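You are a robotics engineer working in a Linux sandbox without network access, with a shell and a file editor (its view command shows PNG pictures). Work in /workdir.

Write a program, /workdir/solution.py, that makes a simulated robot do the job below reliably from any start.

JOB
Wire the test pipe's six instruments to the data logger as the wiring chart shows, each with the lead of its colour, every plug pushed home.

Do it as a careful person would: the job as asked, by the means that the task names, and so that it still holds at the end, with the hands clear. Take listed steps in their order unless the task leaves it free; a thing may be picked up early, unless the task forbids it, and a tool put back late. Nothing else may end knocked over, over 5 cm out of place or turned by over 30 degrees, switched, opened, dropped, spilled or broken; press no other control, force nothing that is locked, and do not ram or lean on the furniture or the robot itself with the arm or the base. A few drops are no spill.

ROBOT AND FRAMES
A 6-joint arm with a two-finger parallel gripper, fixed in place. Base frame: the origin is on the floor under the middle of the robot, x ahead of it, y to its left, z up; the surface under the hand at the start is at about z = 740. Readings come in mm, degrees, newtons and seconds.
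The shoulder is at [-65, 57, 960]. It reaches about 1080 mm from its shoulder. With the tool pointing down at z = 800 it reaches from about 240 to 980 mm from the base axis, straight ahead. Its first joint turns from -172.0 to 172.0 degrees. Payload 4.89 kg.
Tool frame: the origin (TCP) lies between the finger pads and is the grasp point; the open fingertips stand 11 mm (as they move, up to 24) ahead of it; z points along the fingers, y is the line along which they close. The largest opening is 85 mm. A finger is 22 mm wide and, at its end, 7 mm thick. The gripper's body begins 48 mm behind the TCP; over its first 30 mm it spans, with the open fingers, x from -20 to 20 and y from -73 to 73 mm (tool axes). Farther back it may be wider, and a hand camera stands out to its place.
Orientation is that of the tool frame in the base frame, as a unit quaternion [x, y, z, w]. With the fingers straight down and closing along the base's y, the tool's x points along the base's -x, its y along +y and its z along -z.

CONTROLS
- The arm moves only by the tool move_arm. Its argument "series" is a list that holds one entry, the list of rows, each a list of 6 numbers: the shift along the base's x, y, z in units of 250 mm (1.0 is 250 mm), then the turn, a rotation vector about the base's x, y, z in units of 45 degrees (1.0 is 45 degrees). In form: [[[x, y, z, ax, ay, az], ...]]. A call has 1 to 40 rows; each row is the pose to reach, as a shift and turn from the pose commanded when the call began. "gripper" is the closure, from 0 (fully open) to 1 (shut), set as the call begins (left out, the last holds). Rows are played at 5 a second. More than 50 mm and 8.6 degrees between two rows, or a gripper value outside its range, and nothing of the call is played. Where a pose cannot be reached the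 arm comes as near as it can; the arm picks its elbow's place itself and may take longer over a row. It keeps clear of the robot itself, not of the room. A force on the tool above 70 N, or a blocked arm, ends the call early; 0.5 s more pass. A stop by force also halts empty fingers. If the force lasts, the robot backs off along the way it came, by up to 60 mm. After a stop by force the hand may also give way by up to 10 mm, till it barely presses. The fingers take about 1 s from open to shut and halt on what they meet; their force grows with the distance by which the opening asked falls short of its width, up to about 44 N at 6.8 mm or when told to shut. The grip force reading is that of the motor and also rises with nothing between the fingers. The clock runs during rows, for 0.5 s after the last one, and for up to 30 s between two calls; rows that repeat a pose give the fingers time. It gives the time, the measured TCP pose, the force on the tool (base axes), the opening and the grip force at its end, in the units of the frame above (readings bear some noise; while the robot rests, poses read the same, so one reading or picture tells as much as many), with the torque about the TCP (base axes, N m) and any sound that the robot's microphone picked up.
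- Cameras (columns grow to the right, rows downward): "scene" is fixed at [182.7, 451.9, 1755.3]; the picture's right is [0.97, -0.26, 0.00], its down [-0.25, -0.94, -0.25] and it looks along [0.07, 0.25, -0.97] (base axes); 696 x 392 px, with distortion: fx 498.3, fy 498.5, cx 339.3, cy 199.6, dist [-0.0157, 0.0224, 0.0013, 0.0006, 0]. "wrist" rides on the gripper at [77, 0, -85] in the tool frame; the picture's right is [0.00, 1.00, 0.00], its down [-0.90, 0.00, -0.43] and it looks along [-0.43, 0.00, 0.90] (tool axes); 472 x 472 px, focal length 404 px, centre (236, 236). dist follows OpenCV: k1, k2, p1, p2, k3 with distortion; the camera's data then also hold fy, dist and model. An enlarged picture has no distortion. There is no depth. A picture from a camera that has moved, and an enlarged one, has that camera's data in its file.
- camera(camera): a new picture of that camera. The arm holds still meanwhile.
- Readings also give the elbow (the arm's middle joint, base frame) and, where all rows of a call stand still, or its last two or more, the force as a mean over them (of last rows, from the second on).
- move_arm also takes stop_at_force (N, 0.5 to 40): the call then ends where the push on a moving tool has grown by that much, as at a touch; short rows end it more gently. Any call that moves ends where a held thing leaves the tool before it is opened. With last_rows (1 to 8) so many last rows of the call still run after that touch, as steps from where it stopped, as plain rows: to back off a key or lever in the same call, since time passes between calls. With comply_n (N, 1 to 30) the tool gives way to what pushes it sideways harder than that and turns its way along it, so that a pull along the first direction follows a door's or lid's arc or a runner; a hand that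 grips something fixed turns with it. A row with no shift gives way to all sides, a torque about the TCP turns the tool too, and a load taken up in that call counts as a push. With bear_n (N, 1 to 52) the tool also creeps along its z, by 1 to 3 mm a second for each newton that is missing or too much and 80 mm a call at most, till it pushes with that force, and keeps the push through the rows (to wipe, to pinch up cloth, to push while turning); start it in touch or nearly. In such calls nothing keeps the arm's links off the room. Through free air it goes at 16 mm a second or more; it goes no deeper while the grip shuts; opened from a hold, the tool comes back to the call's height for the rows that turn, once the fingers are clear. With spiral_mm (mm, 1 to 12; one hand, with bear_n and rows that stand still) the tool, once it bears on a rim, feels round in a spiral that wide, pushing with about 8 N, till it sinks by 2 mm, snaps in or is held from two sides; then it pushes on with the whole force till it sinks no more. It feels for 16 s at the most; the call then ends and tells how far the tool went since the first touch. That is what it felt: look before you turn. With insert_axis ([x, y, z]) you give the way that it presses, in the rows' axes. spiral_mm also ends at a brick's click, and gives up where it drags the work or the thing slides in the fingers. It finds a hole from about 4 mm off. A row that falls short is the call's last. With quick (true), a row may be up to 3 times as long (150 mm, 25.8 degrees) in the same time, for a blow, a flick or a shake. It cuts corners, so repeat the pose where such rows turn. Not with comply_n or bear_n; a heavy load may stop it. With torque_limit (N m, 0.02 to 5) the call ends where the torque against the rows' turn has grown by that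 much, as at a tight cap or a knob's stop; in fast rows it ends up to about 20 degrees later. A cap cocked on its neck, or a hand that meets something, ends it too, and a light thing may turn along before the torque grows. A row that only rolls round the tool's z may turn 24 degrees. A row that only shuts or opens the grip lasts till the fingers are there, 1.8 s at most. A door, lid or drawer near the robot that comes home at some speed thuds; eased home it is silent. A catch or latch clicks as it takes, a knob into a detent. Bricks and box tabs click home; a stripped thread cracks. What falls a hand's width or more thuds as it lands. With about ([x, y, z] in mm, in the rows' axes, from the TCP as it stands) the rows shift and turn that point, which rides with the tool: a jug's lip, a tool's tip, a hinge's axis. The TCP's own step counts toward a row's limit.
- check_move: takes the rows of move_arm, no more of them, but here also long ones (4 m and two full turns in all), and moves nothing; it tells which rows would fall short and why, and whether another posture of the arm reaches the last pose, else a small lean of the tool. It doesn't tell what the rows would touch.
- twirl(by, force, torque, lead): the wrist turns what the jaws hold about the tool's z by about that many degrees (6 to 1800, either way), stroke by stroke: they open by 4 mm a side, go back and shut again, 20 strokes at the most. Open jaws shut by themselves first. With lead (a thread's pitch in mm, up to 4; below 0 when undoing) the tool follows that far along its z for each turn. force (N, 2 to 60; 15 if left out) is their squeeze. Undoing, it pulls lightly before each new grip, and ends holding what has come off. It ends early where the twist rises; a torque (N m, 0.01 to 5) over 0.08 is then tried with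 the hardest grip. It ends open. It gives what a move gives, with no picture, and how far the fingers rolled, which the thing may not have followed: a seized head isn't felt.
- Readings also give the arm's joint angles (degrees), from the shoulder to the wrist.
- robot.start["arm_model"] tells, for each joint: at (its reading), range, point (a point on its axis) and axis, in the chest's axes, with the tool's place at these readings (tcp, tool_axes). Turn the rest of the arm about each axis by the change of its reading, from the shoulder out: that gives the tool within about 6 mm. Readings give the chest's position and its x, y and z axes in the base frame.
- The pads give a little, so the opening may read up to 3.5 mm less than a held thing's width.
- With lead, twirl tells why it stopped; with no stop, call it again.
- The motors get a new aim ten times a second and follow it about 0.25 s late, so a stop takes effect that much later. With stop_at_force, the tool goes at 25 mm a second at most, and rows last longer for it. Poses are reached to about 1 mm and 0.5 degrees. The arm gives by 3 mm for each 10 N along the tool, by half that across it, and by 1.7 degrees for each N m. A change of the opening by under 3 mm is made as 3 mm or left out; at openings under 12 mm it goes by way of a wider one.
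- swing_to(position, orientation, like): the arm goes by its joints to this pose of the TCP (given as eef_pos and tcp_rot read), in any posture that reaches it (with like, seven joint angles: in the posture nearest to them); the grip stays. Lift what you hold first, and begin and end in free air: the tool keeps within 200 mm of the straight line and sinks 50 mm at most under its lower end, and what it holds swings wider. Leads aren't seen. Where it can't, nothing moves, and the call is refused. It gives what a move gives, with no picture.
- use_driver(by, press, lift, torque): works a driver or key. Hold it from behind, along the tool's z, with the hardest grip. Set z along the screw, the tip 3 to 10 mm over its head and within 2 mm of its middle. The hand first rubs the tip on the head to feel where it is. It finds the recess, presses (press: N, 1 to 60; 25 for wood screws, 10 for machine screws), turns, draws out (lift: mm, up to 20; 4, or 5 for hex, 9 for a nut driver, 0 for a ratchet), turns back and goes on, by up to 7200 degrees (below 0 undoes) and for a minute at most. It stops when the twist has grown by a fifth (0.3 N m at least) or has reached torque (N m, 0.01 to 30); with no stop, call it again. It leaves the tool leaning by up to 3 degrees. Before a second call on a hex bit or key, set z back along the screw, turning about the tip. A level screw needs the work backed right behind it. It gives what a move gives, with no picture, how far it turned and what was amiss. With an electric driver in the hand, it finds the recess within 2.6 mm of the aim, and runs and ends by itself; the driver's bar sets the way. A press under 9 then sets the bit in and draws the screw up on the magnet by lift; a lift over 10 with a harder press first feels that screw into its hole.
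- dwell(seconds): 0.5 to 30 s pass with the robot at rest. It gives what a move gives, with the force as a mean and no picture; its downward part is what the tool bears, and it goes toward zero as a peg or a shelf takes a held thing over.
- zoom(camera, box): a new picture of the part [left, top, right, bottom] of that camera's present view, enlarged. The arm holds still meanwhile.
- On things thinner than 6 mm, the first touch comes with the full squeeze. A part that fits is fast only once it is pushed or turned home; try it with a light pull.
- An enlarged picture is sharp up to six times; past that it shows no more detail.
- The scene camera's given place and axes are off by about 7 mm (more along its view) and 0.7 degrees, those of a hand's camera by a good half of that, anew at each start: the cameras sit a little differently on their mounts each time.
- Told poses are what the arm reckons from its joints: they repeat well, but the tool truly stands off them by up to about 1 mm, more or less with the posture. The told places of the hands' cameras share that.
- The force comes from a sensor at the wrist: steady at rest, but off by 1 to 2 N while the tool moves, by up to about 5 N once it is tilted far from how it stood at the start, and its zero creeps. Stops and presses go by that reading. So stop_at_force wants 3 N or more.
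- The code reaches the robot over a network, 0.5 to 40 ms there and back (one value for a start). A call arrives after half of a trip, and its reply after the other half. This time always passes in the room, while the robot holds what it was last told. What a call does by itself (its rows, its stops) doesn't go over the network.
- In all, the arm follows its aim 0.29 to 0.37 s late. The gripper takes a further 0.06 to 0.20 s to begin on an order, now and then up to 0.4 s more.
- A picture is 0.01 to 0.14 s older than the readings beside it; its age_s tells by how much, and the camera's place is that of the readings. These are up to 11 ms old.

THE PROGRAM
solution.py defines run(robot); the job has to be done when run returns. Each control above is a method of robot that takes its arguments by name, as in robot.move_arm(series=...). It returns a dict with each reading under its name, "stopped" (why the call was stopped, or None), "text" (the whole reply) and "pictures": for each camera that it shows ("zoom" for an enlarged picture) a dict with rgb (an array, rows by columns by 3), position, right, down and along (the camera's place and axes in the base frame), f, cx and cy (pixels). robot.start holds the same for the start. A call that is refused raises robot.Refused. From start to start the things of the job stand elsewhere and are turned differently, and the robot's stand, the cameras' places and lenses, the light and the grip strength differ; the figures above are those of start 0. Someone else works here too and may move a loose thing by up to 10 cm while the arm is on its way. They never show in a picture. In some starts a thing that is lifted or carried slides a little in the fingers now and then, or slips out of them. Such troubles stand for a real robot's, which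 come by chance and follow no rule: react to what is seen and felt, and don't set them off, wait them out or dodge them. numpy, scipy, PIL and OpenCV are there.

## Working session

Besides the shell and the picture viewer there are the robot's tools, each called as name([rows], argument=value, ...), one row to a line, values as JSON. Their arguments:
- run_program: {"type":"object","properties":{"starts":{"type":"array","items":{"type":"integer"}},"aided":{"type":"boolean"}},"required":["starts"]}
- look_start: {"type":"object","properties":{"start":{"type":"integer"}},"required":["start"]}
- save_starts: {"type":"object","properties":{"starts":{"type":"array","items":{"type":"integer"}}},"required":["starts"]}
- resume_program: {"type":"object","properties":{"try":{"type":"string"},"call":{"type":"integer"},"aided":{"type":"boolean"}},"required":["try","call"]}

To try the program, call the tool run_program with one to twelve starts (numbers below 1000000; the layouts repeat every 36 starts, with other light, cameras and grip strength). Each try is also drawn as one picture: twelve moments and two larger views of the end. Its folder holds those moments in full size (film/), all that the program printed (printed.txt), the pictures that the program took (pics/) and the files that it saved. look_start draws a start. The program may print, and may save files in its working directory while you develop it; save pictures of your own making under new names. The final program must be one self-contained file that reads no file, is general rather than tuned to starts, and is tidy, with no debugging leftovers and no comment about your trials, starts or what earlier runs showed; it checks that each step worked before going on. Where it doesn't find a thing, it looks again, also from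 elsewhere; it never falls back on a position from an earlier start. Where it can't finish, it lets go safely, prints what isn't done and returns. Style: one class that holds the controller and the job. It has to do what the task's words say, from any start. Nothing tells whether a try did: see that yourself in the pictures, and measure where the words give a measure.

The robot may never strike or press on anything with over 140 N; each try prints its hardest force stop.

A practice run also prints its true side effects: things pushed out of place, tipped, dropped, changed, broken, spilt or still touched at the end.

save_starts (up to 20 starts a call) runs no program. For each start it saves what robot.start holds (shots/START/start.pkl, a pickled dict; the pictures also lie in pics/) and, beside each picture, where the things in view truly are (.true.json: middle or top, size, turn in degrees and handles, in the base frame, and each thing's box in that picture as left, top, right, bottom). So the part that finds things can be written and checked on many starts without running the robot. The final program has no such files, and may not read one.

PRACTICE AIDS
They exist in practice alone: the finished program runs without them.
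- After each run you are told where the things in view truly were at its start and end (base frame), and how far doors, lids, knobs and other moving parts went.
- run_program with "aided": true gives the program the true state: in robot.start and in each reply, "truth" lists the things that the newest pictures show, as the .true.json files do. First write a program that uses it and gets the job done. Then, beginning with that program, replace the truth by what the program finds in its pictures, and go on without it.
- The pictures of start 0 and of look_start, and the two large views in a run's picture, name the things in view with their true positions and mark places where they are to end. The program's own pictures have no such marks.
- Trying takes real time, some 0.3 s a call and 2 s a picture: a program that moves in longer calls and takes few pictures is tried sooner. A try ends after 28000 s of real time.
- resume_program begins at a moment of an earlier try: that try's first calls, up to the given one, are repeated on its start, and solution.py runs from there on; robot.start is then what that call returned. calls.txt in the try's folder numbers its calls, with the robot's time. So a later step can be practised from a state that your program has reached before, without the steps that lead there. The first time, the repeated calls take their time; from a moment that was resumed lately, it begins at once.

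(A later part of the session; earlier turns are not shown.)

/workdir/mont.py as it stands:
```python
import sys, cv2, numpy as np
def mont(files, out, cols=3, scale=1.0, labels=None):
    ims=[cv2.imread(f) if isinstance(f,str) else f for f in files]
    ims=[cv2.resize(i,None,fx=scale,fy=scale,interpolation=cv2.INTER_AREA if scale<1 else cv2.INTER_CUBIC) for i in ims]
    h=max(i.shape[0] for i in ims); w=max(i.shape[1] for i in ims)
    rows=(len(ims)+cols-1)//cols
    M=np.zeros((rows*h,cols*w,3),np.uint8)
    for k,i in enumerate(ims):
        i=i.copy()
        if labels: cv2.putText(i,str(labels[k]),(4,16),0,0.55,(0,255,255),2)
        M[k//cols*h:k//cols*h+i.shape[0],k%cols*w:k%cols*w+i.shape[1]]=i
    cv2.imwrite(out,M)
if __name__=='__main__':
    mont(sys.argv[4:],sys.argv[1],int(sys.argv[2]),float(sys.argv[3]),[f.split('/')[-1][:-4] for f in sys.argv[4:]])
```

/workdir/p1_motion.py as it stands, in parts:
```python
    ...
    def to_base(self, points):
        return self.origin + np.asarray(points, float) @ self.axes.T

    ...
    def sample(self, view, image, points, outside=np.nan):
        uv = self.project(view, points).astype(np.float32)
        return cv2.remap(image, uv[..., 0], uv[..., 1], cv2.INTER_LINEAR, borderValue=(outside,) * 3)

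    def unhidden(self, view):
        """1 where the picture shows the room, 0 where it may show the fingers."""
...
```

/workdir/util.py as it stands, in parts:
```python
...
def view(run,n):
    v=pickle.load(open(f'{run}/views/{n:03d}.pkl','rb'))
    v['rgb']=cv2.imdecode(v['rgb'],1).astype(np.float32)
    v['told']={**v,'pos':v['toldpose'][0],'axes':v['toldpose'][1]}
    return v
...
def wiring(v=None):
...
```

```bash
cd /workdir && cat p5_plan.py p6_act.py dbg.py run_main.py
```

```text
    # ---------------------------------------------------------------- surveying the table

    def open_sockets(self, colour):
        return [socket for socket in self.plan[colour] if socket not in self.seated]

    def other_plugs(self, plug):
        every = self.loose + [self.seated_plug(socket) for socket in self.seated]
        return [other for other in every if other.colour != plug.colour or not self.overlap(plug, other)]

    @staticmethod
    def overlap(plug, other):
        along, across, up = np.abs((other.pos - plug.pos) @ plug.rot)
        return along < 24 and across < 9 and up < 20

    @staticmethod
    def other_colours(colour):
        return tuple(other for other in COLOURS if other != colour)

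    def loose_plugs(self, views, colour):
        wanted, found, kept = len(self.open_sockets(colour)), [], []
        for view in views if wanted else []:
            for plug in self.find_plugs(view, colour):
                fit = self.fit_plug([view], plug, LYING_FLAT)
                found.append(fit._replace(score=(plug.score + fit.score) / 2))
        for plug in sorted(found, key=lambda plug: -plug.score):
            if plug.score > 0.6 and not any(self.overlap(plug, other) for other in kept):
                kept.append(plug)
        return kept[:wanted]

    def survey(self):
        """Looks over the table, farther afield where a plug is missing, and notes the loose plugs."""
        side = 1 if self.to_bench(self.pos)[0] < 0 else -1
        self.overview = []
        for places in (((-260, -198), (0, -198), (260, -198)), ((390, -110), (130, -110), (-130, -110), (-390, -110))):
            self.overview += [self.look_from((side * x, y, 368), 0, -15) for x, y in places]
            self.loose = [plug for colour in self.plan for plug in self.loose_plugs(self.overview, colour)]
            if len(self.loose) + len(self.seated) == len(SOCKETS):
                break

    def seen(self, views, colours, points, without=None):
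        """How surely each point shows one of these colours, taken from the view that looks most steeply on it."""
        shape = np.shape(points)[:-1]
        points = np.reshape(points, (1, -1, 3))
        values, slants = [], []
        for view in views:
            key = (colours, None if without is None else without.pos.tobytes())
            if key not in view:
                image = np.max([self.colours(view)[colour] for colour in colours], 0)
                if without is not None:
                    image[self.plug_mask(view, without, 1.5)] = 0
                view[key] = np.where(self.unhidden(view) > 0, image, np.nan).astype(np.float32)
            values.append(self.sample(view, view[key], points)[0])
            ray = points[0] - view["pos"]
            slants.append(np.where(np.isnan(values[-1]), np.inf, np.hypot(*ray[:, :2].T) / np.abs(ray[:, 2])))
        return np.nan_to_num(np.take_along_axis(np.array(values), np.argmin(slants, 0)[None], 0)).reshape(shape)

    def trace(self, plug):
        """Follows the cord from a plug; returns points along it and the cord's heading at each."""
        point = plug.pos - plug.rot[:, 0] * (BODY_LENGTH / 2 + SLEEVE_LENGTH)
        heading, floor = np.arctan2(-plug.rot[1, 0], -plug.rot[0, 0]), self.origin[2] + CORD_WIDTH / 2
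        kink, bend = (a.reshape(-1, 1) for a in np.meshgrid(np.linspace(-0.5, 0.5, 11), np.linspace(-0.06, 0.06, 9)))
        points, headings, ahead = [point], [heading], np.arange(1, 13) * CORD_STEP / 3
        shown = 1
        while len(points) * CORD_STEP < CORD_LENGTH and len(points) < shown + 20:
            angles = heading + kink + bend * ahead
            arcs = point + np.cumsum(CORD_STEP / 3 * np.stack([np.cos(angles), np.sin(angles), 0 * angles], -1), 1)
            sag = np.exp(-(((len(points) - 1) * CORD_STEP + ahead) / 70) ** 2)
            arcs[..., 2] = floor + (points[0][2] - floor) * sag
            own = self.seen(self.overview, (plug.colour,), arcs)
            scores = np.maximum(own, 0.5 * self.seen(self.overview, self.other_colours(plug.colour), arcs)).mean(1)
            best = (scores - 0.25 * np.abs(kink[:, 0]) - 1.5 * np.abs(bend[:, 0])).argmax()
            if scores[best] < 0.15:
                break
            point, heading = arcs[best, 2], angles[best, 2]
            points.append(point)
            headings.append(heading)
            shown = len(points) if own[best, :3].mean() > 0.4 else shown
        return np.array(points[:shown]), np.array(headings[:shown])

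    def crowding(self, colour, place, ahead):
        """How bad a spot this is for a plug to lie on, pointing this way."""
        frame = np.array([ahead, np.cross(UP, ahead), UP]).T
        patch = np.r_[place[:2], self.origin[2] + 3] + self.grid(np.arange(-24, 33, 3.0), np.arange(-24, 25, 3.0)) @ frame.T
        x, y, _ = self.to_bench(place)
        astray = max(y + 75, 0) / 25 + max(-300 - y, 0) / 25 + max(abs(x) - 340, 0) / 25
        return (8 * self.seen(self.overview, self.other_colours(colour), patch).mean() + astray
                + max(abs(self.yaw_of(ahead)) - 90, 0) / 60)

    def slack(self, colour, point, length):
        """How much of this length of cord is to spare between a point and the lead's seated plug, if it has one."""
        ends = [self.to_base(socket.place) - self.axes[:, 1] * (BODY_LENGTH + SLEEVE_LENGTH)
                for socket in self.plan[colour] if socket in self.seated]
        return min([length - np.linalg.norm(end - point) for end in ends], default=np.inf)

    # ---------------------------------------------------------------- choosing what to take, and how

    def yaw_of(self, direction):
        x, y, _ = direction @ self.axes
        return np.degrees(np.arctan2(-x, y))

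    def collides(self, pos, rot, opening, plug):
        """Whether the hand, coming down to this pose, would meet the rig or a plug other than this one."""
        hand = [(x * (12.5 if up < 36 else 22), side * (opening / 2 + share * (9 + 0.8 * max(up - 8, 0))), FINGER_REACH - up)
                for x in np.linspace(-1, 1, 5) for side in (-1, 1) for share in (-0.1, 0.5, 1) for up in range(0, 72, 7)]
        points = pos + np.array(hand) @ rot.T
        x, y, z = self.to_bench(points).T
        hit = (np.abs(x) < 345) & (y > np.where(np.abs(x) < 146, -1, 15)) & (z < 76)
        for other in self.other_plugs(plug):
            along, across, up = ((points - other.pos) @ other.rot).T
            kind = self.kind(other.colour)
            radius = np.where(np.abs(along) < BODY_LENGTH / 2 + 0.5, kind.width / 2, max(kind.hole[0], 3.5))
            hit |= (along > -26) & (along < BODY_LENGTH / 2 + kind.pin) & (np.abs(across) < radius) & (up < 8)
        return hit.any()

    def grip_on(self, views, plug, point, yaw, pitch, width):
        """A grip round a plug's body or its cord at a point; the cost tells how much is in the fingers' way."""
        rot, flat, opening = self.attitude(yaw, pitch), self.axes @ self.turn(UP, yaw + 90), max(width + 8, 16)
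        along, thin = np.linspace(-13, 13, 14), width <= CORD_WIDTH
        beside = np.array([self.grid(along, side * np.linspace(width / 2 + 2.5, opening / 2 + 8, 6), -2) for side in (-1, 1)])
        beside = self.seen(views, self.other_colours(plug.colour) if thin else COLOURS, point + beside @ flat.T, plug)
        over = self.grid(along, np.linspace(-0.3, 0.3, 4) * width, width / 2)
        over = self.seen(views, self.other_colours(plug.colour), point + over @ flat.T)
        clutter = beside.mean(1).max()
        clearance = -1.0 if thin else max(4.6 if clutter > 0.03 else 1.5, point[2] - self.origin[2] - 5.5)
        tip = np.r_[point[:2], self.origin[2] + clearance + FINGER_WIDTH / 2 * abs(np.sin(np.radians(pitch)))]
        pos = tip - FINGER_REACH * rot[:, 2]
        if abs(yaw) > 140 or self.stretch(pos, rot) < 0 or self.collides(pos, rot, opening, plug):
            return Grip(pos, rot, opening, np.inf)
        return Grip(pos, rot, opening, clutter * (12 if thin else 1.5) + 12 * max(over.mean() - 0.02, 0))

    def pitch_for(self, socket):
        """The least forward lean of the fingers with which the arm reaches a socket."""
        for pitch in range(6, 26, 2):
            rot = self.attitude(0, pitch)
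            if self.stretch(self.to_base(socket.place) - 20 * rot[:, 2], rot) > 0:
                break
        return pitch

    def plugging_grip(self, views, plug, socket):
        """The best grip from which the plug can go straight into the socket."""
        least, yaw, width = self.pitch_for(socket), self.yaw_of(plug.rot[:, 0]), self.kind(plug.colour).width
        tilt = np.degrees(np.arcsin(plug.rot[2, 0]))
        grips = []
        for extra in (0, 6, 12):
            for back in (1.5, 4.5, 7.5):
                pitch = np.clip(least + extra + tilt, -5, 28)
                grip = self.grip_on(views, plug, plug.pos - back * plug.rot[:, 0], yaw, pitch, width)
                grips.append(grip._replace(cost=grip.cost + 0.01 * (back + extra) + (abs(tilt) > 14)))
        return min(grips, key=lambda grip: grip.cost)

    def socket_for(self, plug):
        """The socket for a loose plug, so that its lead ends up without a loop."""
        sockets = self.open_sockets(plug.colour)
        if len(sockets) == 1:
            return sockets[0]
        _, headings = self.trace(plug)
        turning = headings[-1] - headings[0]
        if abs(turning) < 1.5:
            mate = [other for other in self.loose if other.colour == plug.colour and other is not plug]
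            turning = (mate[0].pos - plug.pos) @ self.axes[:, 0] if mate else turning
        return sockets[0] if turning > 0 else sockets[1]

    def choose(self):
        """The next colour, plug and socket: a started lead first, then a clear one that will cover few other plugs."""
        options = []
        for colour, (left, right) in self.plan.items():
            plugs, wanted = [plug for plug in self.loose if plug.colour == colour], self.open_sockets(colour)
            covered = sum(left.place[0] - 15 < x < right.place[0] + 15 and y > -190 for x, y, _ in
                          (self.to_bench(plug.pos) for plug in self.loose if plug.colour != colour))
            order = 0.7 * self.setbacks[colour] + (len(wanted) == 2) * (4 + 0.15 * covered)
            if wanted and not plugs:
                options.append((order + 2.5, len(options), colour, None, wanted[0]))
            for plug in plugs:
                socket = self.socket_for(plug)
                outward = (socket.place[0] - self.to_bench(plug.pos)[0]) * (1 if socket == right else -1)
                cost = min(self.plugging_grip(self.overview, plug, socket).cost, 1.0) + 3 * max(0.85 - plug.score, 0)
                options.append((order + cost - np.clip(outward, -150, 70) / 300, len(options), colour, plug, socket))
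        self.log("options", " ".join(f"{p.colour[0]}({self.to_bench(p.pos)[0]:.0f},{self.to_bench(p.pos)[1]:.0f},{self.yaw_of(p.rot[:,0]):.0f}|{p.score:.2f})>{s.place[0]}:{c:.2f}" if p else f"{k}?:{c:.2f}" for c, _, k, p, s in sorted(options)))  #DBG
        return min(options)[2:]

    # ---------------------------------------------------------------- taking and putting down

    def hover(self, point, yaw, pitch, opening):
        """Brings the fingers over a point of the table; returns the view from there."""
        rot = self.attitude(yaw, pitch)
        tip = np.r_[point[:2], self.origin[2] + HOVER_HEIGHT]
        self.travel(self.within_reach(tip - FINGER_REACH * rot[:, 2], rot), rot, HOVER_HEIGHT + 35, opening=opening)
        self.settle()
        return self.picture()

    def inspect(self, plug, pitch):
        """Looks at a plug from beside and from straight over it; returns its pose and the two views."""
        yaw = self.yaw_of(plug.rot[:, 0])
        yaw = yaw if abs(yaw) < 140 else yaw - np.copysign(180, yaw)
        flat = self.axes @ self.turn(UP, yaw + 90)
        side = 60 if flat[:, 1] @ (self.arm_base - plug.pos) > 0 else -60
        place = self.to_bench(plug.pos + flat @ [10 - pitch * 1.5, side, 0])
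        views = [self.look_from((*place[:2], 135), yaw, pitch, 40)]
        near = [other for other in self.find_plugs(views[0], plug.colour) if self.overlap(plug, other)
                and other.rot[:, 0] @ plug.rot[:, 0] > 0.8]
        plug = self.fit_plug(views, near[0] if near else plug, LYING_FLAT)
        if plug.score > 0.3:
            views.append(self.hover(plug.pos, yaw, pitch, 40))
            free, plug = self.fit_plug(views, plug, LYING_ANYHOW), self.fit_plug(views, plug, LYING_FLAT)
            self.log("inspect", plug.colour, self.to_bench(free.pos).round(1), Rotation.from_matrix(self.axes.T @ free.rot).as_euler("ZYX", degrees=True).round(1), round(free.score, 2), round(plug.score, 2))  #DBG
            if free.pos[2] - plug.pos[2] > 1.5 or abs(free.rot[2, 0]) > 0.1:
                plug = free
        if plug.score <= 0.3:
            raise Trouble(f"the {plug.colour} plug is not where it was seen")
        return plug, views

    def grasp(self, grip, widths):
        """Goes down on a grip and shuts the fingers, which must then stand within these widths."""
        self.move(grip.pos + UP * (self.pos[2] - grip.pos[2]), grip.rot, opening=grip.opening, hold=2)
        if self.move(grip.pos, step=5, hold=1, stop_at_force=6) and self.pos[2] > grip.pos[2] + 3:
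            raise Trouble("the fingers met something on the way down")
        force = self.force().round(1)  #DBG
        self.move(opening=0)
        self.log("grasp", self.to_bench(self.measured()[0]).round(1), round(grip.cost, 2), force, self.force().round(1), self.reading["grip_width"], self.reading["finger_force"])  #DBG
        if not widths[0] < self.reading["grip_width"] < widths[1]:
            raise Trouble("the fingers did not shut on what they were meant to")

    def let_go(self):
        """Eases any push, opens the fingers a little and lifts the hand straight up."""
        self.move(*self.measured())
        if self.opening == 0:
            self.move(opening=max(self.reading["grip_width"] + 8, 16))
        self.move(np.r_[self.pos[:2], max(self.pos[2], self.origin[2] + HOVER_HEIGHT + 25)], step=15)

    def put_down(self, held):
        """Lays the held plug on a clear spot of the table, drawing it backward as it comes down."""
        x, y, _ = self.to_bench(self.in_room(held).pos)
        spots = [self.to_base((x + dx, depth, BODY_HEIGHT / 2)) for dx in range(-120, 121, 20) for depth in range(-260, -79, 20)]
        spot = self.to_bench(min(spots, key=lambda spot: self.crowding(held.colour, spot, self.axes[:, 1])
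                                 + np.linalg.norm(self.to_bench(spot)[:2] - (x, y)) / 400
                                 + max(70 - self.slack(held.colour, spot, CORD_LENGTH), 0) / 10))
        self.log("put down", spot.round())  #DBG
        away = self.pos + self.axes[:, 1] * min(-55 - y, 0)
        over, rot = self.tool_pose(held, (spot[0], spot[1] + 35, CARRY_HEIGHT))
        self.follow([(away, self.rot), (np.r_[away[:2], over[2]], self.rot), (over, rot)], step=10, stop_at_force=12)
        low = self.origin[2] + FINGER_REACH * -self.rot[2, 2] + FINGER_WIDTH / 2 * abs(self.rot[2, 0]) + 1.5
        self.move(np.r_[self.pos[:2], low + 6], step=5, stop_at_force=6)
        self.move(self.pos - 35 * self.axes[:, 1], step=5, stop_at_force=6)
        self.move(np.r_[self.pos[:2], low], step=2, stop_at_force=4)

    def tug(self, colour, plug):
        """Draws a plug that can't be taken where it lies, or can't be made out, into the open by its cord."""
        if plug is None:
            mates = [self.seated_plug(socket) for socket in self.plan[colour] if socket in self.seated]
            if not mates:
                raise Trouble(f"the {colour} lead is not in sight")
            path = self.trace(mates[0])[0][::-1]
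            plug = Plug(colour, path[0], np.eye(3), 0.0)
        else:
            path = np.r_[[plug.pos - k * CORD_STEP * plug.rot[:, 0] for k in range(4)], self.trace(plug)[0]]
        options = []
        for k in range(6, min(len(path) - 3, 40)):
            ahead = (path[k - 2] - path[k + 2]) * [1, 1, 0]
            ahead /= np.linalg.norm(ahead)
            yaw = (self.yaw_of(ahead) + 90) % 180 - 90
            cost = self.grip_on(self.overview, plug, path[k], yaw, 0, CORD_WIDTH).cost + k / 30
            for swing in range(-60, 61, 20) if cost < np.inf else []:
                for steps in (8, 12, 17):
                    way = np.r_[path[:k], path[k] - np.outer(np.arange(steps + 1) * CORD_STEP, self.turn(UP, swing) @ ahead)]
                    pointing = (way[steps] - way[steps + 4]) * [1, 1, 0]
                    spot = self.crowding(colour, way[steps], pointing / np.linalg.norm(pointing))
                    taut = max(25 - self.slack(colour, way[-1], CORD_LENGTH - (k - 4) * CORD_STEP), 0) / 10
                    options.append((cost + spot + taut + abs(swing) / 200 + steps / 100, k, yaw, swing, tuple(way[-1] - path[k])))
        if not options:
            raise Trouble(f"the {colour} cord can't be taken anywhere")
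        cost, k, yaw, swing, pull = min(options)
        self.log("tug", colour, round(cost, 2), k, self.to_bench(path[k]).round(), round(yaw), swing, (np.array(pull) @ self.axes).round())  #DBG
        view = self.hover(path[k], yaw, 0, 40)
        frames = [(aside, yaw + skew) for aside in np.arange(-12, 12.5, 1) for skew in range(-20, 21, 5)]
        strips = [path[k] + self.grid(np.arange(-12, 13, 3.0), aside + np.array([-1.5, 0, 1.5]))
                  @ (self.axes @ self.turn(UP, angle + 90)).T for aside, angle in frames]
        cover = self.seen([view], (colour,), np.array(strips)).mean(1)
        best = (cover - 0.01 * np.abs(frames)[:, 0]).argmax()
        if cover[best] < 0.5:
            raise Trouble(f"the {colour} cord is not where it was seen")
        grip = self.grip_on([view], plug, strips[best].mean(0), frames[best][1], 0, CORD_WIDTH)
        self.grasp(grip, (1.0, 7.0))
        self.follow([(self.pos + 6 * UP, self.rot), (self.pos + 6 * UP + pull, self.turn(UP, swing) @ self.rot)],
                    step=5, stop_at_force=8)
        self.log("tugged", self.force().round(1), self.reading["grip_width"])  #DBG
        self.picture()  #DBG
        self.let_go()

    # ---------------------------------------------------------------- plugging in

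    def in_hand(self, plug):
        """A plug's pose in the tool's frame, given that the pads square it."""
        pos, rot = self.measured()
        ahead = plug.rot[:, 0] @ rot * [1, 0, 1]
        ahead /= np.linalg.norm(ahead)
        across = np.array([0, np.sign(plug.rot[:, 1] @ rot[:, 1]), 0])
        return plug._replace(pos=(plug.pos - pos) @ rot, rot=np.array([ahead, across, np.cross(ahead, across)]).T)

    def in_room(self, held):
        pos, rot = self.measured()
        return held._replace(pos=pos + rot @ held.pos, rot=rot @ held.rot)

    def look_at_held(self, held):
        """Measures how the plug sits in the fingers now, and makes sure that no cord hangs over its pin."""
        view, expected = self.picture(HELD_PLUG_BOX), self.in_room(held)
        plug = self.fit_plug([view], expected, HELD_AS_TAKEN, (4.0, 2.0, 1.0))
        pos, rot = self.measured()  #DBG
        before = self.grid(BODY_LENGTH / 2 + np.arange(3.5, self.kind(held.colour).pin), np.arange(-4, 4.5), 6)
        vivid = np.max([self.colours(view)[colour] for colour in HUES], 0)
        draped = self.sample(view, vivid, (plug.pos + before @ plug.rot.T)[None], 0.0).mean()
        self.log("held", ((plug.pos - expected.pos) @ plug.rot).round(2), Rotation.from_matrix(expected.rot.T @ plug.rot).as_rotvec(degrees=True).round(1), round(plug.score, 2), ((plug.pos - pos) @ rot).round(1), round(draped, 2))  #DBG
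        if plug.score < 0.4:
            raise Trouble(f"the {held.colour} plug sits badly in the fingers")
        if draped > 0.15:
            raise Trouble(f"a cord hangs over the {held.colour} plug")
        return self.in_hand(plug)

    def tool_pose(self, held, place):
        """The tool pose that puts the held plug at this place of the bench, level and facing the sockets."""
        rot = self.axes @ self.turn(UP, 90) @ held.rot.T
        return self.to_base(place) - rot @ held.pos, rot

    def before_socket(self, held, socket, gap, aside=(0, 0)):
        """The tool pose that leaves this gap between the plug's body and the socket's face."""
        return self.tool_pose(held, np.add(socket.place, (aside[0], -BODY_LENGTH / 2 - gap, aside[1])))

    def offset(self, held, socket):
        """The gap between the held plug's body and the socket's face, and how far it stands aside and above."""
        x, y, z = self.to_bench(self.in_room(held).pos) - socket.place
        return -y - BODY_LENGTH / 2, (x, z)

    def carry(self, held, socket, backward):
        """Draws the held plug back this far, lifts it over the others and brings it just before its socket."""
        plug = self.in_room(held)
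        drawn = 2 * UP - backward * plug.rot[:, 0] * [1, 1, 0]
        _, y, z = self.to_bench(plug.pos + drawn)
        lifted = self.pos + drawn + UP * (CARRY_HEIGHT - z)
        arrival, rot = self.before_socket(held, socket, socket.kind.pin + 7)
        poses = [(self.pos + 2 * UP, self.rot), (self.pos + drawn, self.rot), (lifted, self.rot),
                 (lifted + self.axes[:, 1] * min(-55 - y, 0), self.rot),
                 self.tool_pose(held, (socket.place[0], -55, CARRY_HEIGHT)),
                 (arrival + UP * (CARRY_HEIGHT - socket.place[2]), rot), (arrival, rot)]
        stopped = self.follow(poses, step=15, stop_at_force=9)
        if stopped or self.reading["grip_width"] < self.kind(held.colour).width - 3.5:
            raise Trouble(f"the {held.colour} plug did not arrive ({stopped})")
        self.settle()

    def enter(self, held, socket, aside):
        """Feeds the pin to the socket; returns whether it went in."""
        pin = socket.kind.pin
        self.move(*self.before_socket(held, socket, pin + 3, aside), step=5)
        self.settle()
        self.move(*self.before_socket(held, socket, pin + 2, aside))
        self.move(*self.before_socket(held, socket, pin - 7, aside), step=2, hold=2)
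        self.log("enter", aside, round(pin - self.offset(held, socket)[0], 1), np.round(self.offset(held, socket)[1], 1), (self.force() @ self.axes).round(1))  #DBG
        return self.offset(held, socket)[0] < pin - 2.5

    def push_home(self, held, socket):
        """Pushes the entered plug on, yielding sideways, till it snaps in or the force is used up."""
        self.sounds.clear()
        for beyond in (2, 5, 8, 11, 14):
            self.move(*self.before_socket(held, socket, -beyond, self.offset(held, socket)[1]), step=2, hold=2)
            self.log("push", beyond, round(self.offset(held, socket)[0], 1), np.round(self.offset(held, socket)[1], 1), (self.force() @ self.axes).round(1), self.sounds[-1])  #DBG
            snapped, push = any("snap" in sound for sound in self.sounds), -self.force() @ self.axes[:, 1]
            if (snapped and push > 12) or push > HARDEST_PUSH - 6:
                break
        return snapped

    def plug_in(self, held, socket):
        """Feels for the socket's mouth round where it should be, and pushes the plug home."""
        pushes = 0
        for aside in ((0, 0), (0, 2), (0, -2), (0, 4), (0, -4), (2.5, 0), (-2.5, 0)):
            if self.enter(held, socket, aside):
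                if self.push_home(held, socket):
                    return
                pushes += 1
            self.picture(HELD_PLUG_BOX)  #DBG
            self.move(self.measured()[0] - self.axes[:, 1] * (socket.kind.pin + 3 - self.offset(held, socket)[0]), step=3)
            if pushes == 2:
                break
        raise Trouble(f"the {held.colour} plug does not go into {socket.name}")

    # ---------------------------------------------------------------- the job

    def wire_next(self):
        """Seats one more plug, or makes one easier to take."""
        self.survey()
        colour, plug, socket = self.choose()
        self.setbacks[colour] += 1
        if plug is None or self.setbacks[colour] % 3 == 0:
            return self.tug(colour, plug)
        plug, views = self.inspect(plug, self.pitch_for(socket))
        grip, width = self.plugging_grip(views, plug, socket), self.kind(colour).width
        if grip.cost > 0.8:
            self.log("blocked", grip.cost)  #DBG
            return self.tug(colour, plug)
        nose = plug.pos + self.grid(np.arange(4, 38, 2.0), np.arange(-10, 11, 2.0), 3) @ plug.rot.T
        covered = self.seen(views, tuple(HUES), nose, plug).mean() > 0.02
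        self.grasp(grip, (width - 1.2, width + 1.2))
        held = self.in_hand(plug)
        held.pos[1] = 0
        try:
            self.carry(held, socket, 35 if covered else 0)
            held = self.look_at_held(held)
            self.plug_in(held, socket)
        except Trouble as trouble:
            self.log("TROUBLE (held)", trouble)  #DBG
            if self.reading["grip_width"] > CORD_WIDTH / 2:
                self.put_down(held)
            raise
        self.seated[socket], self.setbacks[colour] = colour, 0
        self.log("SEATED", colour, socket.name, covered)  #DBG
        self.let_go()

    def work(self):
        self.find_bench()
        self.read_chart()
        for _ in range(26):
            if len(self.seated) == len(SOCKETS):
                break
            try:
                self.wire_next()
            except Trouble as trouble:
                self.log("TROUBLE", trouble)  #DBG
                self.let_go()
        for x in (-240, -60, 60, 240):
            self.look_from((x, -10, 150), 0, -10)
        print("seated", len(self.seated))
    def log(self, *a):  #DBG
        print(f"[{self.reading['time']:.0f} v{getattr(self, 'nviews', 0)}]", *a, file=open("log.txt", "a"))  #DBG
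    def keep(self, view):  #DBG
        import pickle, os  #DBG
        self.nviews = getattr(self, "nviews", 0) + 1  #DBG
        os.makedirs("views", exist_ok=True)  #DBG
        v = {k: x for k, x in view.items() if k != "told"}  #DBG
        v["rgb"] = cv2.imencode(".png", view["rgb"].astype(np.uint8))[1]  #DBG
        v["bench"] = (self.origin, self.axes, self.mount)  #DBG
        v["state"] = (self.gains, [(SOCKETS.index(s), c) for s, c in self.seated.items()])  #DBG
        v["toldpose"] = (view["told"]["pos"], view["told"]["axes"])  #DBG
        pickle.dump(v, open(f"views/{self.nviews:03d}.pkl", "wb"))  #DBG


def run(robot):
    Wiring(robot).work()
```

```bash
cd /workdir && cat util.py show.py summ.py t_seat.py; ls runs; cat runs/011_start0/log.txt | cut -c1-260 | head -120
```

```text
import json, numpy as np, cv2
def cam(f):
    d=json.load(open(f.replace('.png','.json')))
    for k in ('position','right','down','along'): d[k]=np.array(d[k],float)
    d['rgb']=cv2.imread(f)[:,:,::-1].copy()
    return d
def ray(c,u,v):
    x=(u-c['cx'])/c['f']; y=(v-c['cy'])/c.get('fy',c['f'])
    if 'dist' in c:
        p=cv2.undistortPoints(np.array([[[x,y]]],float),np.eye(3),np.array(c['dist'],float))[0,0]; x,y=p
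    return c['along']+x*c['right']+y*c['down']
def onz(c,u,v,z):
    r=ray(c,u,v); return c['position']+r*(z-c['position'][2])/r[2]
def proj(c,P):
    d=np.asarray(P,float)-c['position']; z=d@c['along']
    return np.stack([c['cx']+c['f']*(d@c['right'])/z,c['cy']+c.get('fy',c['f'])*(d@c['down'])/z],-1)
def tri(obs):
    A=np.zeros((3,3));b=np.zeros(3)
    for c,u,v in obs:
        r=ray(c,u,v); r/=np.linalg.norm(r); M=np.eye(3)-np.outer(r,r); A+=M;b+=M@c['position']
    return np.linalg.solve(A,b)
def projd(c,P):
    d=np.asarray(P,float)-c['position']; z=d@c['along']
    x=(d@c['right'])/z; y=(d@c['down'])/z
    if 'dist' in c:
        k1,k2,p1,p2,k3=c['dist']; r2=x*x+y*y; g=1+k1*r2+k2*r2**2+k3*r2**3
        x,y=x*g+2*p1*x*y+p2*(r2+2*x*x),y*g+p1*(r2+2*y*y)+2*p2*x*y
    return np.stack([c['cx']+c['f']*x,c['cy']+c.get('fy',c['f'])*y],-1)
def rect(c,O,A,B,ar,br,s,grid=None):
    a=np.arange(ar[0],ar[1],s); b=np.arange(br[1],br[0],-s)
    P=O+a[None,:,None]*A+b[:,None,None]*B
    uv=projd(c,P).astype(np.float32)
    im=cv2.remap(np.ascontiguousarray(c['rgb'][:,:,::-1]),uv[...,0],uv[...,1],cv2.INTER_CUBIC)
    if grid:
        for x in range(int(np.ceil(ar[0]/grid)*grid),int(ar[1]),grid):
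            k=int((x-ar[0])/s); im[::4,k]=(0,255,0); cv2.putText(im,str(x),(k+2,10),0,0.35,(0,255,255),1)
        for y in range(int(np.ceil(br[0]/grid)*grid),int(br[1]),grid):
            k=min(int((br[1]-y)/s),len(im)-1); im[k,::4]=(0,255,0); cv2.putText(im,str(y),(0,k-2),0,0.35,(0,255,255),1)
    return im
import pickle, glob
def view(run,n):
    v=pickle.load(open(f'{run}/views/{n:03d}.pkl','rb'))
    v['rgb']=cv2.imdecode(v['rgb'],1).astype(np.float32)
    v['told']={**v,'pos':v['toldpose'][0],'axes':v['toldpose'][1]}
    return v
def bgr(v): return np.ascontiguousarray(v['rgb'][:,:,::-1]).clip(0,255).astype(np.uint8)
def wiring(v=None):
    import solution as S
    class R: pass
    r=R(); r.start=pickle.load(open('/workdir/shots/0/start.pkl','rb')); w=S.Wiring(r); w.log=lambda *a:print(*a)
    if v is not None: w.origin,w.axes,w.mount=v['bench']
    K=S.SOCKETS; w.plan={'red':(K[0],K[3]),'yellow':(K[1],K[4]),'blue':(K[2],K[6]),'green':(K[5],K[9]),'orange':(K[7],K[10]),'white':(K[8],K[11])}
    if v is not None and 'state' in v: w.gains=v['state'][0]; w.seated={K[i]:c for i,c in v['state'][1]}
    return w

def draw(w,v,im,p,col=(0,255,0),k=1):
    pts,_=w.outline(v,p)
    for u in w.project(v,p.pos+pts@p.rot.T): cv2.circle(im,tuple((((u+.5)*k-.5)*16).astype(int)),12,col,-1,cv2.LINE_AA,4)
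import sys
from util import *
from mont import mont
ims=[];lab=[];cols=4;scale=1.0
for a in sys.argv[1:]:
    if a.startswith('c='): cols=int(a[2:]); continue
    if a.startswith('s='): scale=float(a[2:]); continue
    run,ns=a.split(':')
    for n in ns.split(','):
        ims.append(bgr(view('runs/'+run,int(n)))); lab.append(f'{run[-7:]} {n}')
mont(ims,'tmp/a.png',cols,scale,lab)
import sys,glob,re
for d in sorted(sum([glob.glob(f'runs/{a}*') for a in sys.argv[1:]],[])):
    L=open(d+'/log.txt').read().split('\n')
    n=sum('SEATED' in l for l in L); ent=sum('] enter' in l for l in L)
    print('==',d,'seated',n,'enters',ent,'end',L[-2][:12])
    for l in L:
        if re.search(r'TROUBLE|tug |blocked|call:|resync|put down|MISS|REPUSH',l) or re.search(r'enter \((?!0, 0)',l): print('   ',l[:150])
from util import *
import solution as S, re, sys
np.set_printoptions(linewidth=150,suppress=True)
for run in sorted(sum([glob.glob(f'runs/{a}*') for a in sys.argv[1:]],[])):
    n=len(glob.glob(run+'/views/*')); vs=[view(run,k) for k in range(n-3,n+1)]; w=wiring(vs[-1]); out=[]
    for s in S.SOCKETS:
        v=min(vs,key=lambda v:abs(w.to_bench(v['pos'])[0]-s.place[0]))
        p=w.seated_plug(s); q=w.fit_plug([v],p,(5,1,.3,.5,1,3),(5,2,1))
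        out.append(f'{((q.pos-p.pos)@p.rot)[0]:.1f}/{q.score:.2f}')
    print(run[-7:],' '.join(out))
002_start1
004_start0
005_start0
006_start0
007_start0
008_start22
008_start27
008_start3
008_start34
009_start18
009_start22
009_start27
009_start34
009_start9
010_start0
010_start18
010_start34
011_start0
011_start18
011_start22
011_start27
011_start34
011_start9
[5 v1] bench [423. 692.] [(0.94, array([398., 695.,  44.])), (0.78, array([437., 656.,  42.]))]
[7 v2] bench2 [(0.95, array([401., 695.,  45.])), (0.77, array([440., 656.,  43.]))]
[11 v3] gauge 6 0.04 [402.1 698.2 739.9] [-0.    0.27 -0.14 -0.01 -0.02 -0.04]
[14 v4] gauge 3 0.08 [402.1 698.9 739.7] [ 0.27  1.19  0.36  0.18  0.08 -0.26]
[17 v5] gauge 4 0.08 [403.  701.  739.9] [ 1.04  2.13  2.26  0.14  0.1  -0.27]
[20 v6] gauge 4 0.09 [403.4 699.6 740.9] [-0.63  3.42  1.32  0.28  0.18 -0.26]
[22 v7] gauge 4 0.08 [403.4 699.8 741.1] [-0.53  3.44  1.3   0.25  0.18 -0.28]
[26 v8] gauge 3 0.17 [403.2 699.9 740.2] [ 0.04  3.76  2.    0.48  0.09 -0.17]
[42 v12] options b(-143,-128,-31|0.98)>20:4.08 y(-82,-80,-4|0.98)>-240:4.23 o(113,-69,-2|0.98)>240:4.23 w(178,-152,-5|0.97)>300:4.23 r(-308,-178,-0|0.98)>-300:4.34 b(-198,-96,-31|0.98)>-180:4.38 o(49,-68,-1|0.98)>60:4.50 g(251,-131,-22|0.98)>-20:4.53 r(-243,-1
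[51 v14] inspect blue [-142.9 -126.4    5.5] [59.1  0.6  0.1] 1.0 1.0
[58 v14] grasp [-144.4 -129.9   25.8] 0.02 [-0.2  0.5  0.3] [-0.   0.3  0.2] 14.7 43.8
[71 v15] held [0.51 0.43 0.01] [-0.1 -0.   0.4] 0.92 [-1.7  0.4 19.6] 0.0
[76 v15] enter (0, 0) 6.0 [-0.2  0.7] [-1.9 -4.   3.4]
[78 v15] push 2 0.7 [0.1 1.1] [-0.9 -9.9  3.4] snap
[80 v15] push 5 -0.3 [-0.2  1.1] [ -0.7 -15.5   2.8] 
[80 v15] SEATED blue port 4 False
[95 v18] options b(-179,-94,45|0.98)>-180:0.01 r(-244,-179,-1|0.98)>-100:3.93 y(-82,-80,-4|0.98)>-240:4.08 r(-308,-178,-0|0.98)>-300:4.19 w(179,-152,-7|0.98)>300:4.23 o(114,-69,-2|0.99)>240:4.23 y(-18,-86,-5|0.98)>-60:4.45 o(49,-68,-1|0.98)>60:4.50 g(252,-131,
[104 v20] inspect blue [-178.8  -91.4    5.1] [135.3   0.7  -0.7] 0.99 0.99
[110 v20] grasp [-175.6  -94.9   25.6] 0.02 [-0.4  0.1  0. ] [-0.3  0.2  0. ] 14.7 44.0
[118 v21] held [0.87 0.25 0.01] [-0.  -0.   0.4] 0.9 [-2.9  0.3 19.6] 0.0
[123 v21] enter (0, 0) 5.9 [-0.6  0.9] [ 0.2 -4.8  1.6]
[125 v21] push 2 0.9 [-0.6  1.2] [  2.6 -10.2   1.3] snap
[127 v21] push 5 0.7 [-0.7  1.2] [  3.4 -18.1   2.7] 
[127 v21] SEATED blue reference meter False
[140 v24] options r(-244,-178,-1|0.98)>-100:3.78 y(-83,-80,-4|0.98)>-240:3.93 r(-308,-178,-1|0.98)>-300:4.04 o(113,-69,-2|0.98)>240:4.23 w(178,-152,-6|0.98)>300:4.23 y(-19,-86,-5|0.98)>-60:4.50 o(49,-68,-1|0.98)>60:4.50 g(251,-131,-22|0.98)>-20:4.53 w(114,-146
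[151 v26] inspect red [-243.8 -177.1    5.8] [89.2  0.9 -0.2] 1.0 1.0
[158 v26] grasp [-244.3 -181.1   25.9] 0.02 [-0.5  0.6  0.3] [-0.5  0.5  0.1] 13.2 43.9
[172 v27] held [0.02 0.05 0.  ] [-0.1 -0.   0.5] 0.9 [-1.8  0.  19.7] 0.0
[176 v27] enter (0, 0) 4.3 [-0.1  1. ] [  1.3 -10.4   3.5]
[178 v27] push 2 0.6 [0.1 1.1] [ 1.2 -9.2  0.7] snap
[180 v27] push 5 0.2 [0.1 1. ] [  1.  -16.2   1.8] 
[180 v27] SEATED red port 1 False
[194 v30] options r(-303,-165,74|0.98)>-300:0.03 y(-83,-80,-4|0.97)>-240:3.79 o(113,-69,-1|0.99)>240:4.23 w(178,-153,-7|0.98)>300:4.23 y(-19,-86,-5|0.98)>-60:4.38 o(49,-68,-1|0.98)>60:4.50 g(251,-131,-22|0.98)>-20:4.53 w(115,-146,-7|0.98)>100:4.62 g(311,-154,-
[203 v32] inspect red [-302.8 -163.     5.4] [165.    2.7   0.3] 1.0 1.0
[211 v32] grasp [-297.1 -165.5   26.8] 0.02 [0.4 0.  0.5] [0.2 0.  0.6] 12.8 43.5
[221 v33] held [0.67 0.16 0.02] [-0.  -0.   0.3] 0.92 [-2.5  0.2 21.1] 0.0
[226 v33] enter (0, 0) 3.6 [-0.1  0.9] [  0.9 -11.1   2.2]
[228 v33] push 2 1.0 [-0.  1.] [  1.4 -11.3   2.8] snap
[230 v33] push 5 0.9 [-0.2  1.2] [  3.4 -18.4   2.7] 
[230 v33] SEATED red inlet pressure False
[243 v36] options y(-83,-80,-4|0.99)>-240:3.78 o(113,-69,-2|0.99)>240:4.23 w(178,-152,-6|0.98)>300:4.23 y(-19,-85,-5|0.98)>-60:4.36 o(49,-68,-1|0.98)>60:4.50 g(251,-131,-22|0.98)>-20:4.53 w(114,-146,-7|0.98)>100:4.65 g(311,-154,-21|0.95)>180:5.20
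[252 v38] inspect yellow [-82.2 -79.1   7.5] [85.7  1.8  1.2] 1.0 1.0
[259 v38] grasp [-83.  -82.5  27.1] 0.02 [-0.6  0.3  0.1] [-0.3  0.4  0.2] 13.2 43.3
[271 v39] held [0.75 0.19 0.01] [-0.  -0.   0.4] 0.9 [-2.4  0.2 20.9] 0.0
[276 v39] enter (0, 0) 6.1 [-0.   0.9] [ 1.1 -3.4  1.8]
[278 v39] push 2 0.7 [-0.   1.3] [ 2.  -9.5  1.9] snap
[280 v39] push 5 0.6 [0.  1.4] [  3.5 -17.8   2.8] 
[280 v39] SEATED yellow inlet temperature False
[293 v42] options y(3,-30,-50|0.83)>-60:1.28 o(113,-68,-2|0.98)>240:4.23 w(179,-152,-6|0.98)>300:4.23 o(49,-68,-1|0.98)>60:4.50 g(251,-131,-21|0.98)>-20:4.53 w(115,-146,-7|0.98)>100:4.61 g(311,-154,-21|0.96)>180:5.20
[301 v44] inspect yellow [  7.7 -25.5   6.7] [ 36.8  -6.2 -12.7] 0.69 0.52
[301 v44] blocked inf
[301 v44] tug yellow 0.54 11 [-42. -68.   3.] -47 0 [-75. -69.   0.]
[309 v45]   call: stopped in row 17: the force on the tool changed by as much as was ask None [-0.3 -0.3  0.9]
[311 v45] grasp [-44.6 -65.5  24.5] 0.0 [-0.3 -0.3  0.9] [-0.2 -0.2  0.5] 2.9 43.8
[316 v45] tugged [ 0.8  1.3 -0.4] 2.9
[330 v49] options y(-65,-83,-45|0.97)>-60:0.70 o(113,-69,-2|0.98)>240:4.23 w(179,-152,-7|0.98)>300:4.23 g(251,-131,-23|0.98)>-20:4.38 o(49,-69,-1|0.99)>60:4.50 w(115,-146,-7|0.98)>100:4.64 g(311,-154,-21|0.95)>180:5.05
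[339 v51] inspect yellow [-64.8 -81.9   7.5] [44.7  6.1  0.1] 1.0 0.97
[346 v51] grasp [-65.8 -82.6  26.1] 0.02 [0.1 0.3 0.4] [-0.1  0.2  0.4] 12.8 43.7
[354 v52] held [0.33 0.65 0.02] [-0.1 -0.   0.6] 0.84 [-1.5  0.7 18.7] 0.0
[359 v52] enter (0, 0) 5.0 [-0.7  0.1] [-0.6 -6.3  1.7]
[361 v52] push 2 0.7 [-0.6  0.3] [ 1.1 -9.7  1.7] snap
[362 v52] push 5 -0.3 [-0.7  0.6] [  2.7 -16.8   2.9] 
[362 v52] SEATED yellow port 2 False
[378 v55] options o(114,-68,-2|0.98)>240:4.23 w(179,-152,-6|0.98)>300:4.23 g(252,-131,-22|0.98)>-20:4.38 o(49,-68,-1|0.98)>60:4.50 w(115,-145,-7|0.98)>100:4.65 g(311,-154,-21|0.94)>180:5.05
[385 v57] inspect orange [113.6 -67.4   6.6] [89.7  1.6 -0.2] 1.0 1.0
[391 v57] grasp [113.5 -71.2  26.3] 0.02 [-0.2  0.7  0.3] [-0.1  0.6 -0.1] 12.8 43.4
[403 v58] held [ 0.15  0.33 -0.  ] [-0.1 -0.   0.4] 0.9 [-2.   0.3 20.1] 0.0
[408 v58] enter (0, 0) 3.3 [-0.3  1. ] [ -1.  -11.4   4.2]
[410 v58] push 2 1.0 [-0.2  1.1] [ 0.2 -9.8  0.8] snap
[411 v58] push 5 1.0 [-0.3  1.2] [ -0.5 -19.4   3. ] 
[411 v58] SEATED orange outlet pressure False
[426 v61] options o(52,-66,24|0.98)>60:0.04 g(251,-131,-22|0.98)>-20:4.23 w(115,-145,-7|0.88)>100:4.59 w(179,-152,-7|0.97)>300:4.73 g(311,-155,-21|0.96)>180:4.90
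[433 v63] inspect orange [ 52.8 -64.    5.3] [114.4  -0.4  -0.2] 1.0 1.0
[440 v63] grasp [ 54.6 -68.5  26.7] 0.02 [-0.2  0.6 -0.4] [-0.4  0.2 -0.2] 12.8 43.9
[447 v64] held [0.5  0.36 0.01] [-0.1 -0.   0.4] 0.9 [-2.9  0.4 20.6] 0.0
[452 v64] enter (0, 0) 4.2 [-0.3  1.2] [-0.9 -8.6  3. ]
[454 v64] push 2 0.9 [-0.3  1.1] [ -0.1 -10.4   0.8] snap
[455 v64] push 5 -0.4 [-0.2  1. ] [ -0.6 -15.1   2.7] 
[455 v64] SEATED orange port 5 False
[471 v67] options g(251,-131,-21|0.98)>-20:4.08 g(311,-155,-21|0.96)>180:4.75 w(179,-154,-7|0.83)>300:5.14 w(121,-141,-9|0.88)>100:5.23
[479 v69] inspect green [ 251.8 -129.2    6.5] [69.5  1.9  2.6] 0.86 0.87
[486 v69] grasp [ 250.6 -132.9   26.2] 0.02 [-0.5  0.4  0.3] [-0.5  0.2 -0. ] 14.7 43.9
[503 v70] held [0.88 0.24 0.01] [-0.  -0.   0.2] 0.92 [-2.6  0.2 20.1] 0.0
[508 v70] enter (0, 0) 5.8 [-0.3  0.9] [-0.8 -3.9  2.5]
[510 v70] push 2 1.0 [-0.6  1.1] [  0.4 -10.8   2.1] snap
[512 v70] push 5 -0.1 [-0.5  1.3] [  1.8 -14.2   2.7] 
[512 v70] SEATED green port 3 False
[527 v73] options g(242,-158,-70|0.97)>180:0.22 w(179,-154,-7|0.83)>300:4.98 w(121,-140,-9|0.89)>100:5.08
[534 v75] inspect green [ 241.8 -156.1    6.5] [19.8  7.1 -1.5] 0.99 1.0
[541 v75] grasp [ 240.8 -155.8   25.3] 0.02 [-0.5  0.   0.1] [-0.4  0.1 -0.1] 14.7 44.4
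[552 v76] held [1.27 0.46 0.03] [-0.  -0.   0.4] 0.87 [-2.4  0.5 18.9] 0.0
[557 v76] enter (0, 0) 6.2 [-0.2 -1.1] [-1.4 -3.8 -2.6]
[559 v76] push 2 1.5 [-0.3 -0.9] [ -0.5 -13.4   1.2] 
[560 v76] push 5 -0.3 [-0.6 -0.8] [ -0.2 -18.7   3.1] snap
[560 v76] SEATED green test meter False
[574 v79] options w(179,-154,-7|0.84)>300:4.79 w(121,-140,-9|0.80)>100:5.09
[583 v81] inspect white [ 179.2 -151.5    5. ] [83.5  0.4  0.6] 0.8 0.8
[583 v81] blocked 1.4901052
[583 v81] tug white 0.28 6 [ 175. -188.    6.] -7 0 [ -6. -48.   0.]
[592 v82]   call: stopped in row 17: the force on the tool changed by as much as was ask None [-0.2  0.3  0.6]
[593 v82] grasp [ 174.9 -187.7   24.3] 0.0 [-0.2  0.3  0.6] [-0.4 -0.1  0.3] 2.0 43.7
[596 v82] tugged [ 0.   0.4 -0.1] 2.0
[623 v90] options w(182,-194,-17|0.99)>300:4.48
[630 v92] inspect white [ 182.3 -192.8    6.2] [74.   1.3  1.3] 0.94 0.95
[637 v92] grasp [ 181.3 -195.8   26.2] 0.02 [-1.   0.  -0.5] [-0.7  0.2 -0.2] 13.2 44.0
[650 v93] held [ 0.35  0.11 -0.01] [-0.   0.   0.1] 0.75 [-1.2  0.1 20. ] 0.0
[655 v93] enter (0, 0) 6.2 [0.2 1. ] [-1.2 -3.9  2.4]
[658 v93] push 2 1.1 [0.2 1.2] [ -0.6 -11.    0.9] snap
[659 v93] push 5 1.0 [0.  1.3] [ -0.2 -19.7   3. ] 
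[659 v93] SEATED white outlet temperature False
[674 v96] options w(121,-136,64|0.90)>100:0.76
[680 v98] inspect white [ 121.7 -133.7    4.9] [154.    0.3  -2.3] 0.91 0.92
[680 v98] blocked 2.0043516
[680 v98] tug white 0.6 13 [ 193. -166.    4.] 73 0 [ 97. -31.   0.]
[690 v99] grasp [ 193.2 -163.4   24.1] 0.0 [-0.8 -0.8  2.7] [-0.5  0.   2.7] 3.3 44.0
[696 v99] tugged [-1.2  0.2 -1.1] 3.3
[712 v103] options w(214,-168,75|0.94)>100:0.48
[719 v105] inspect white [ 214.8 -166.6    5.6] [164.2   0.9  -1.1] 0.96 0.96
[726 v105] grasp [ 219.1 -167.9   25.4] 0.02 [-0.6 -0.2  0. ] [-0.4 -0.  -0. ] 12.8 43.6
[739 v106] held [0.28 0.18 0.  ] [-0.  -0.   0.3] 0.84 [-2.3  0.2 19.3] 0.0
```

View /workdir/runs/011_start18/film.png

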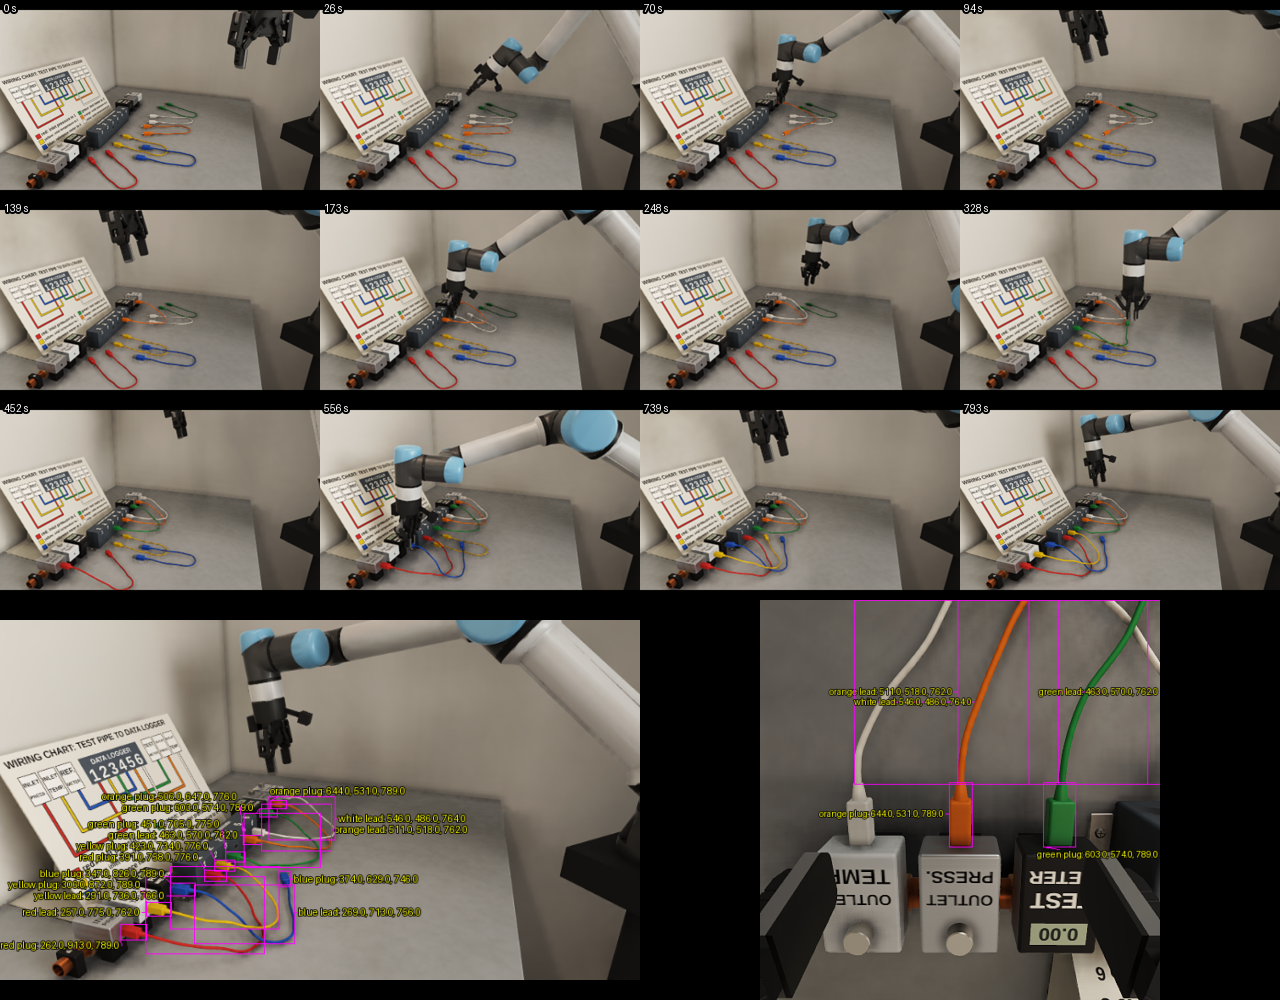

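```bash
cd /workdir && cat mont.py && cat > top.py <<'E'
import sys
from util import *
from mont import mont
def topmap(run,ns,s=1.5):
    vs=[view(run,n) for n in ns]; w=wiring(vs[-1])
    x,y=np.meshgrid(np.arange(-480,480,s),np.arange(70,-470,-s))
    P=w.to_base(np.stack([x,y,0*x+4],-1)); best=np.full(x.shape,np.inf); im=np.zeros((*x.shape,3),np.float32)
    for v in vs:
        rgb=w.sample(v,v['rgb'],P); ok=np.isfinite(rgb[...,0])&(w.sample(v,w.unhidden(v),P,0.0)>0.5)
        r=P-v['pos']; sl=np.where(ok,np.hypot(r[...,0],r[...,1])/abs(r[...,2]),np.inf)
        m=sl<best; im[m]=rgb[m]; best[m]=sl[m]
    im=np.ascontiguousarray(im[:,:,::-1]).clip(0,255).astype(np.uint8)
    for Y in (-100,-200,-300,-400): im[int((70-Y)/s),::6]=(0,255,255)
    for X in range(-400,401,100): im[::6,int((X+480)/s)]=(0,255,255)
    return im
if __name__=='__main__':
    ims=[];lab=[];cols=2;s=1.5
    for a in sys.argv[1:]:
        if a.startswith('c='): cols=int(a[2:]); continue
        if a.startswith('s='): s=float(a[2:]); continue
        run,ns=a.split(':')
        for n in ns.split(','):
            n=int(n); ims.append(topmap('runs/'+run,(n-2,n-1,n),s)); lab.append(f'{run[4:]} {n}')
    mont(ims,'tmp/a.png',cols,1.0,lab)
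E
for r in runs/011_*; do grep -m1 options $r/log.txt | cut -c1-14; grep gauge $r/log.txt | tail -1; done
python top.py $(for r in runs/011_*; do echo $(basename $r):$(grep -m1 options $r/log.txt | sed 's/.* v\([0-9]*\)\].*/\1/'); done)
```

```text
import sys, cv2, numpy as np
def mont(files, out, cols=3, scale=1.0, labels=None):
    ims=[cv2.imread(f) if isinstance(f,str) else f for f in files]
    ims=[cv2.resize(i,None,fx=scale,fy=scale,interpolation=cv2.INTER_AREA if scale<1 else cv2.INTER_CUBIC) for i in ims]
    h=max(i.shape[0] for i in ims); w=max(i.shape[1] for i in ims)
    rows=(len(ims)+cols-1)//cols
    M=np.zeros((rows*h,cols*w,3),np.uint8)
    for k,i in enumerate(ims):
        i=i.copy()
        if labels: cv2.putText(i,str(labels[k]),(4,16),0,0.55,(0,255,255),2)
        M[k//cols*h:k//cols*h+i.shape[0],k%cols*w:k%cols*w+i.shape[1]]=i
    cv2.imwrite(out,M)
if __name__=='__main__':
    mont(sys.argv[4:],sys.argv[1],int(sys.argv[2]),float(sys.argv[3]),[f.split('/')[-1][:-4] for f in sys.argv[4:]])
[42 v12] optio
[26 v8] gauge 3 0.17 [403.2 699.9 740.2] [ 0.04  3.76  2.    0.48  0.09 -0.17]
[43 v12] optio
[28 v8] gauge 3 0.2 [474.3 699.9 741.1] [ 1.14  3.53  2.71  0.4  -0.19 -0.11]
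[44 v12] optio
[28 v8] gauge 3 0.14 [438.  665.  740.3] [ 0.99 -1.03 -1.23  0.1  -0.07  0.12]
[46 v12] optio
[30 v8] gauge 3 0.18 [729.9 211.5 740.9] [ 0.37  4.62 -5.32  0.59 -0.09 -0.  ]
[41 v12] optio
[27 v8] gauge 3 0.17 [729.5 110.  740.1] [-4.58  2.24 -5.72  0.61 -0.1  -0.09]
[41 v12] optio
[28 v8] gauge 3 0.11 [471.9 699.7 739.5] [-6.75 -4.9   7.27  0.16 -0.06 -0.31]
```

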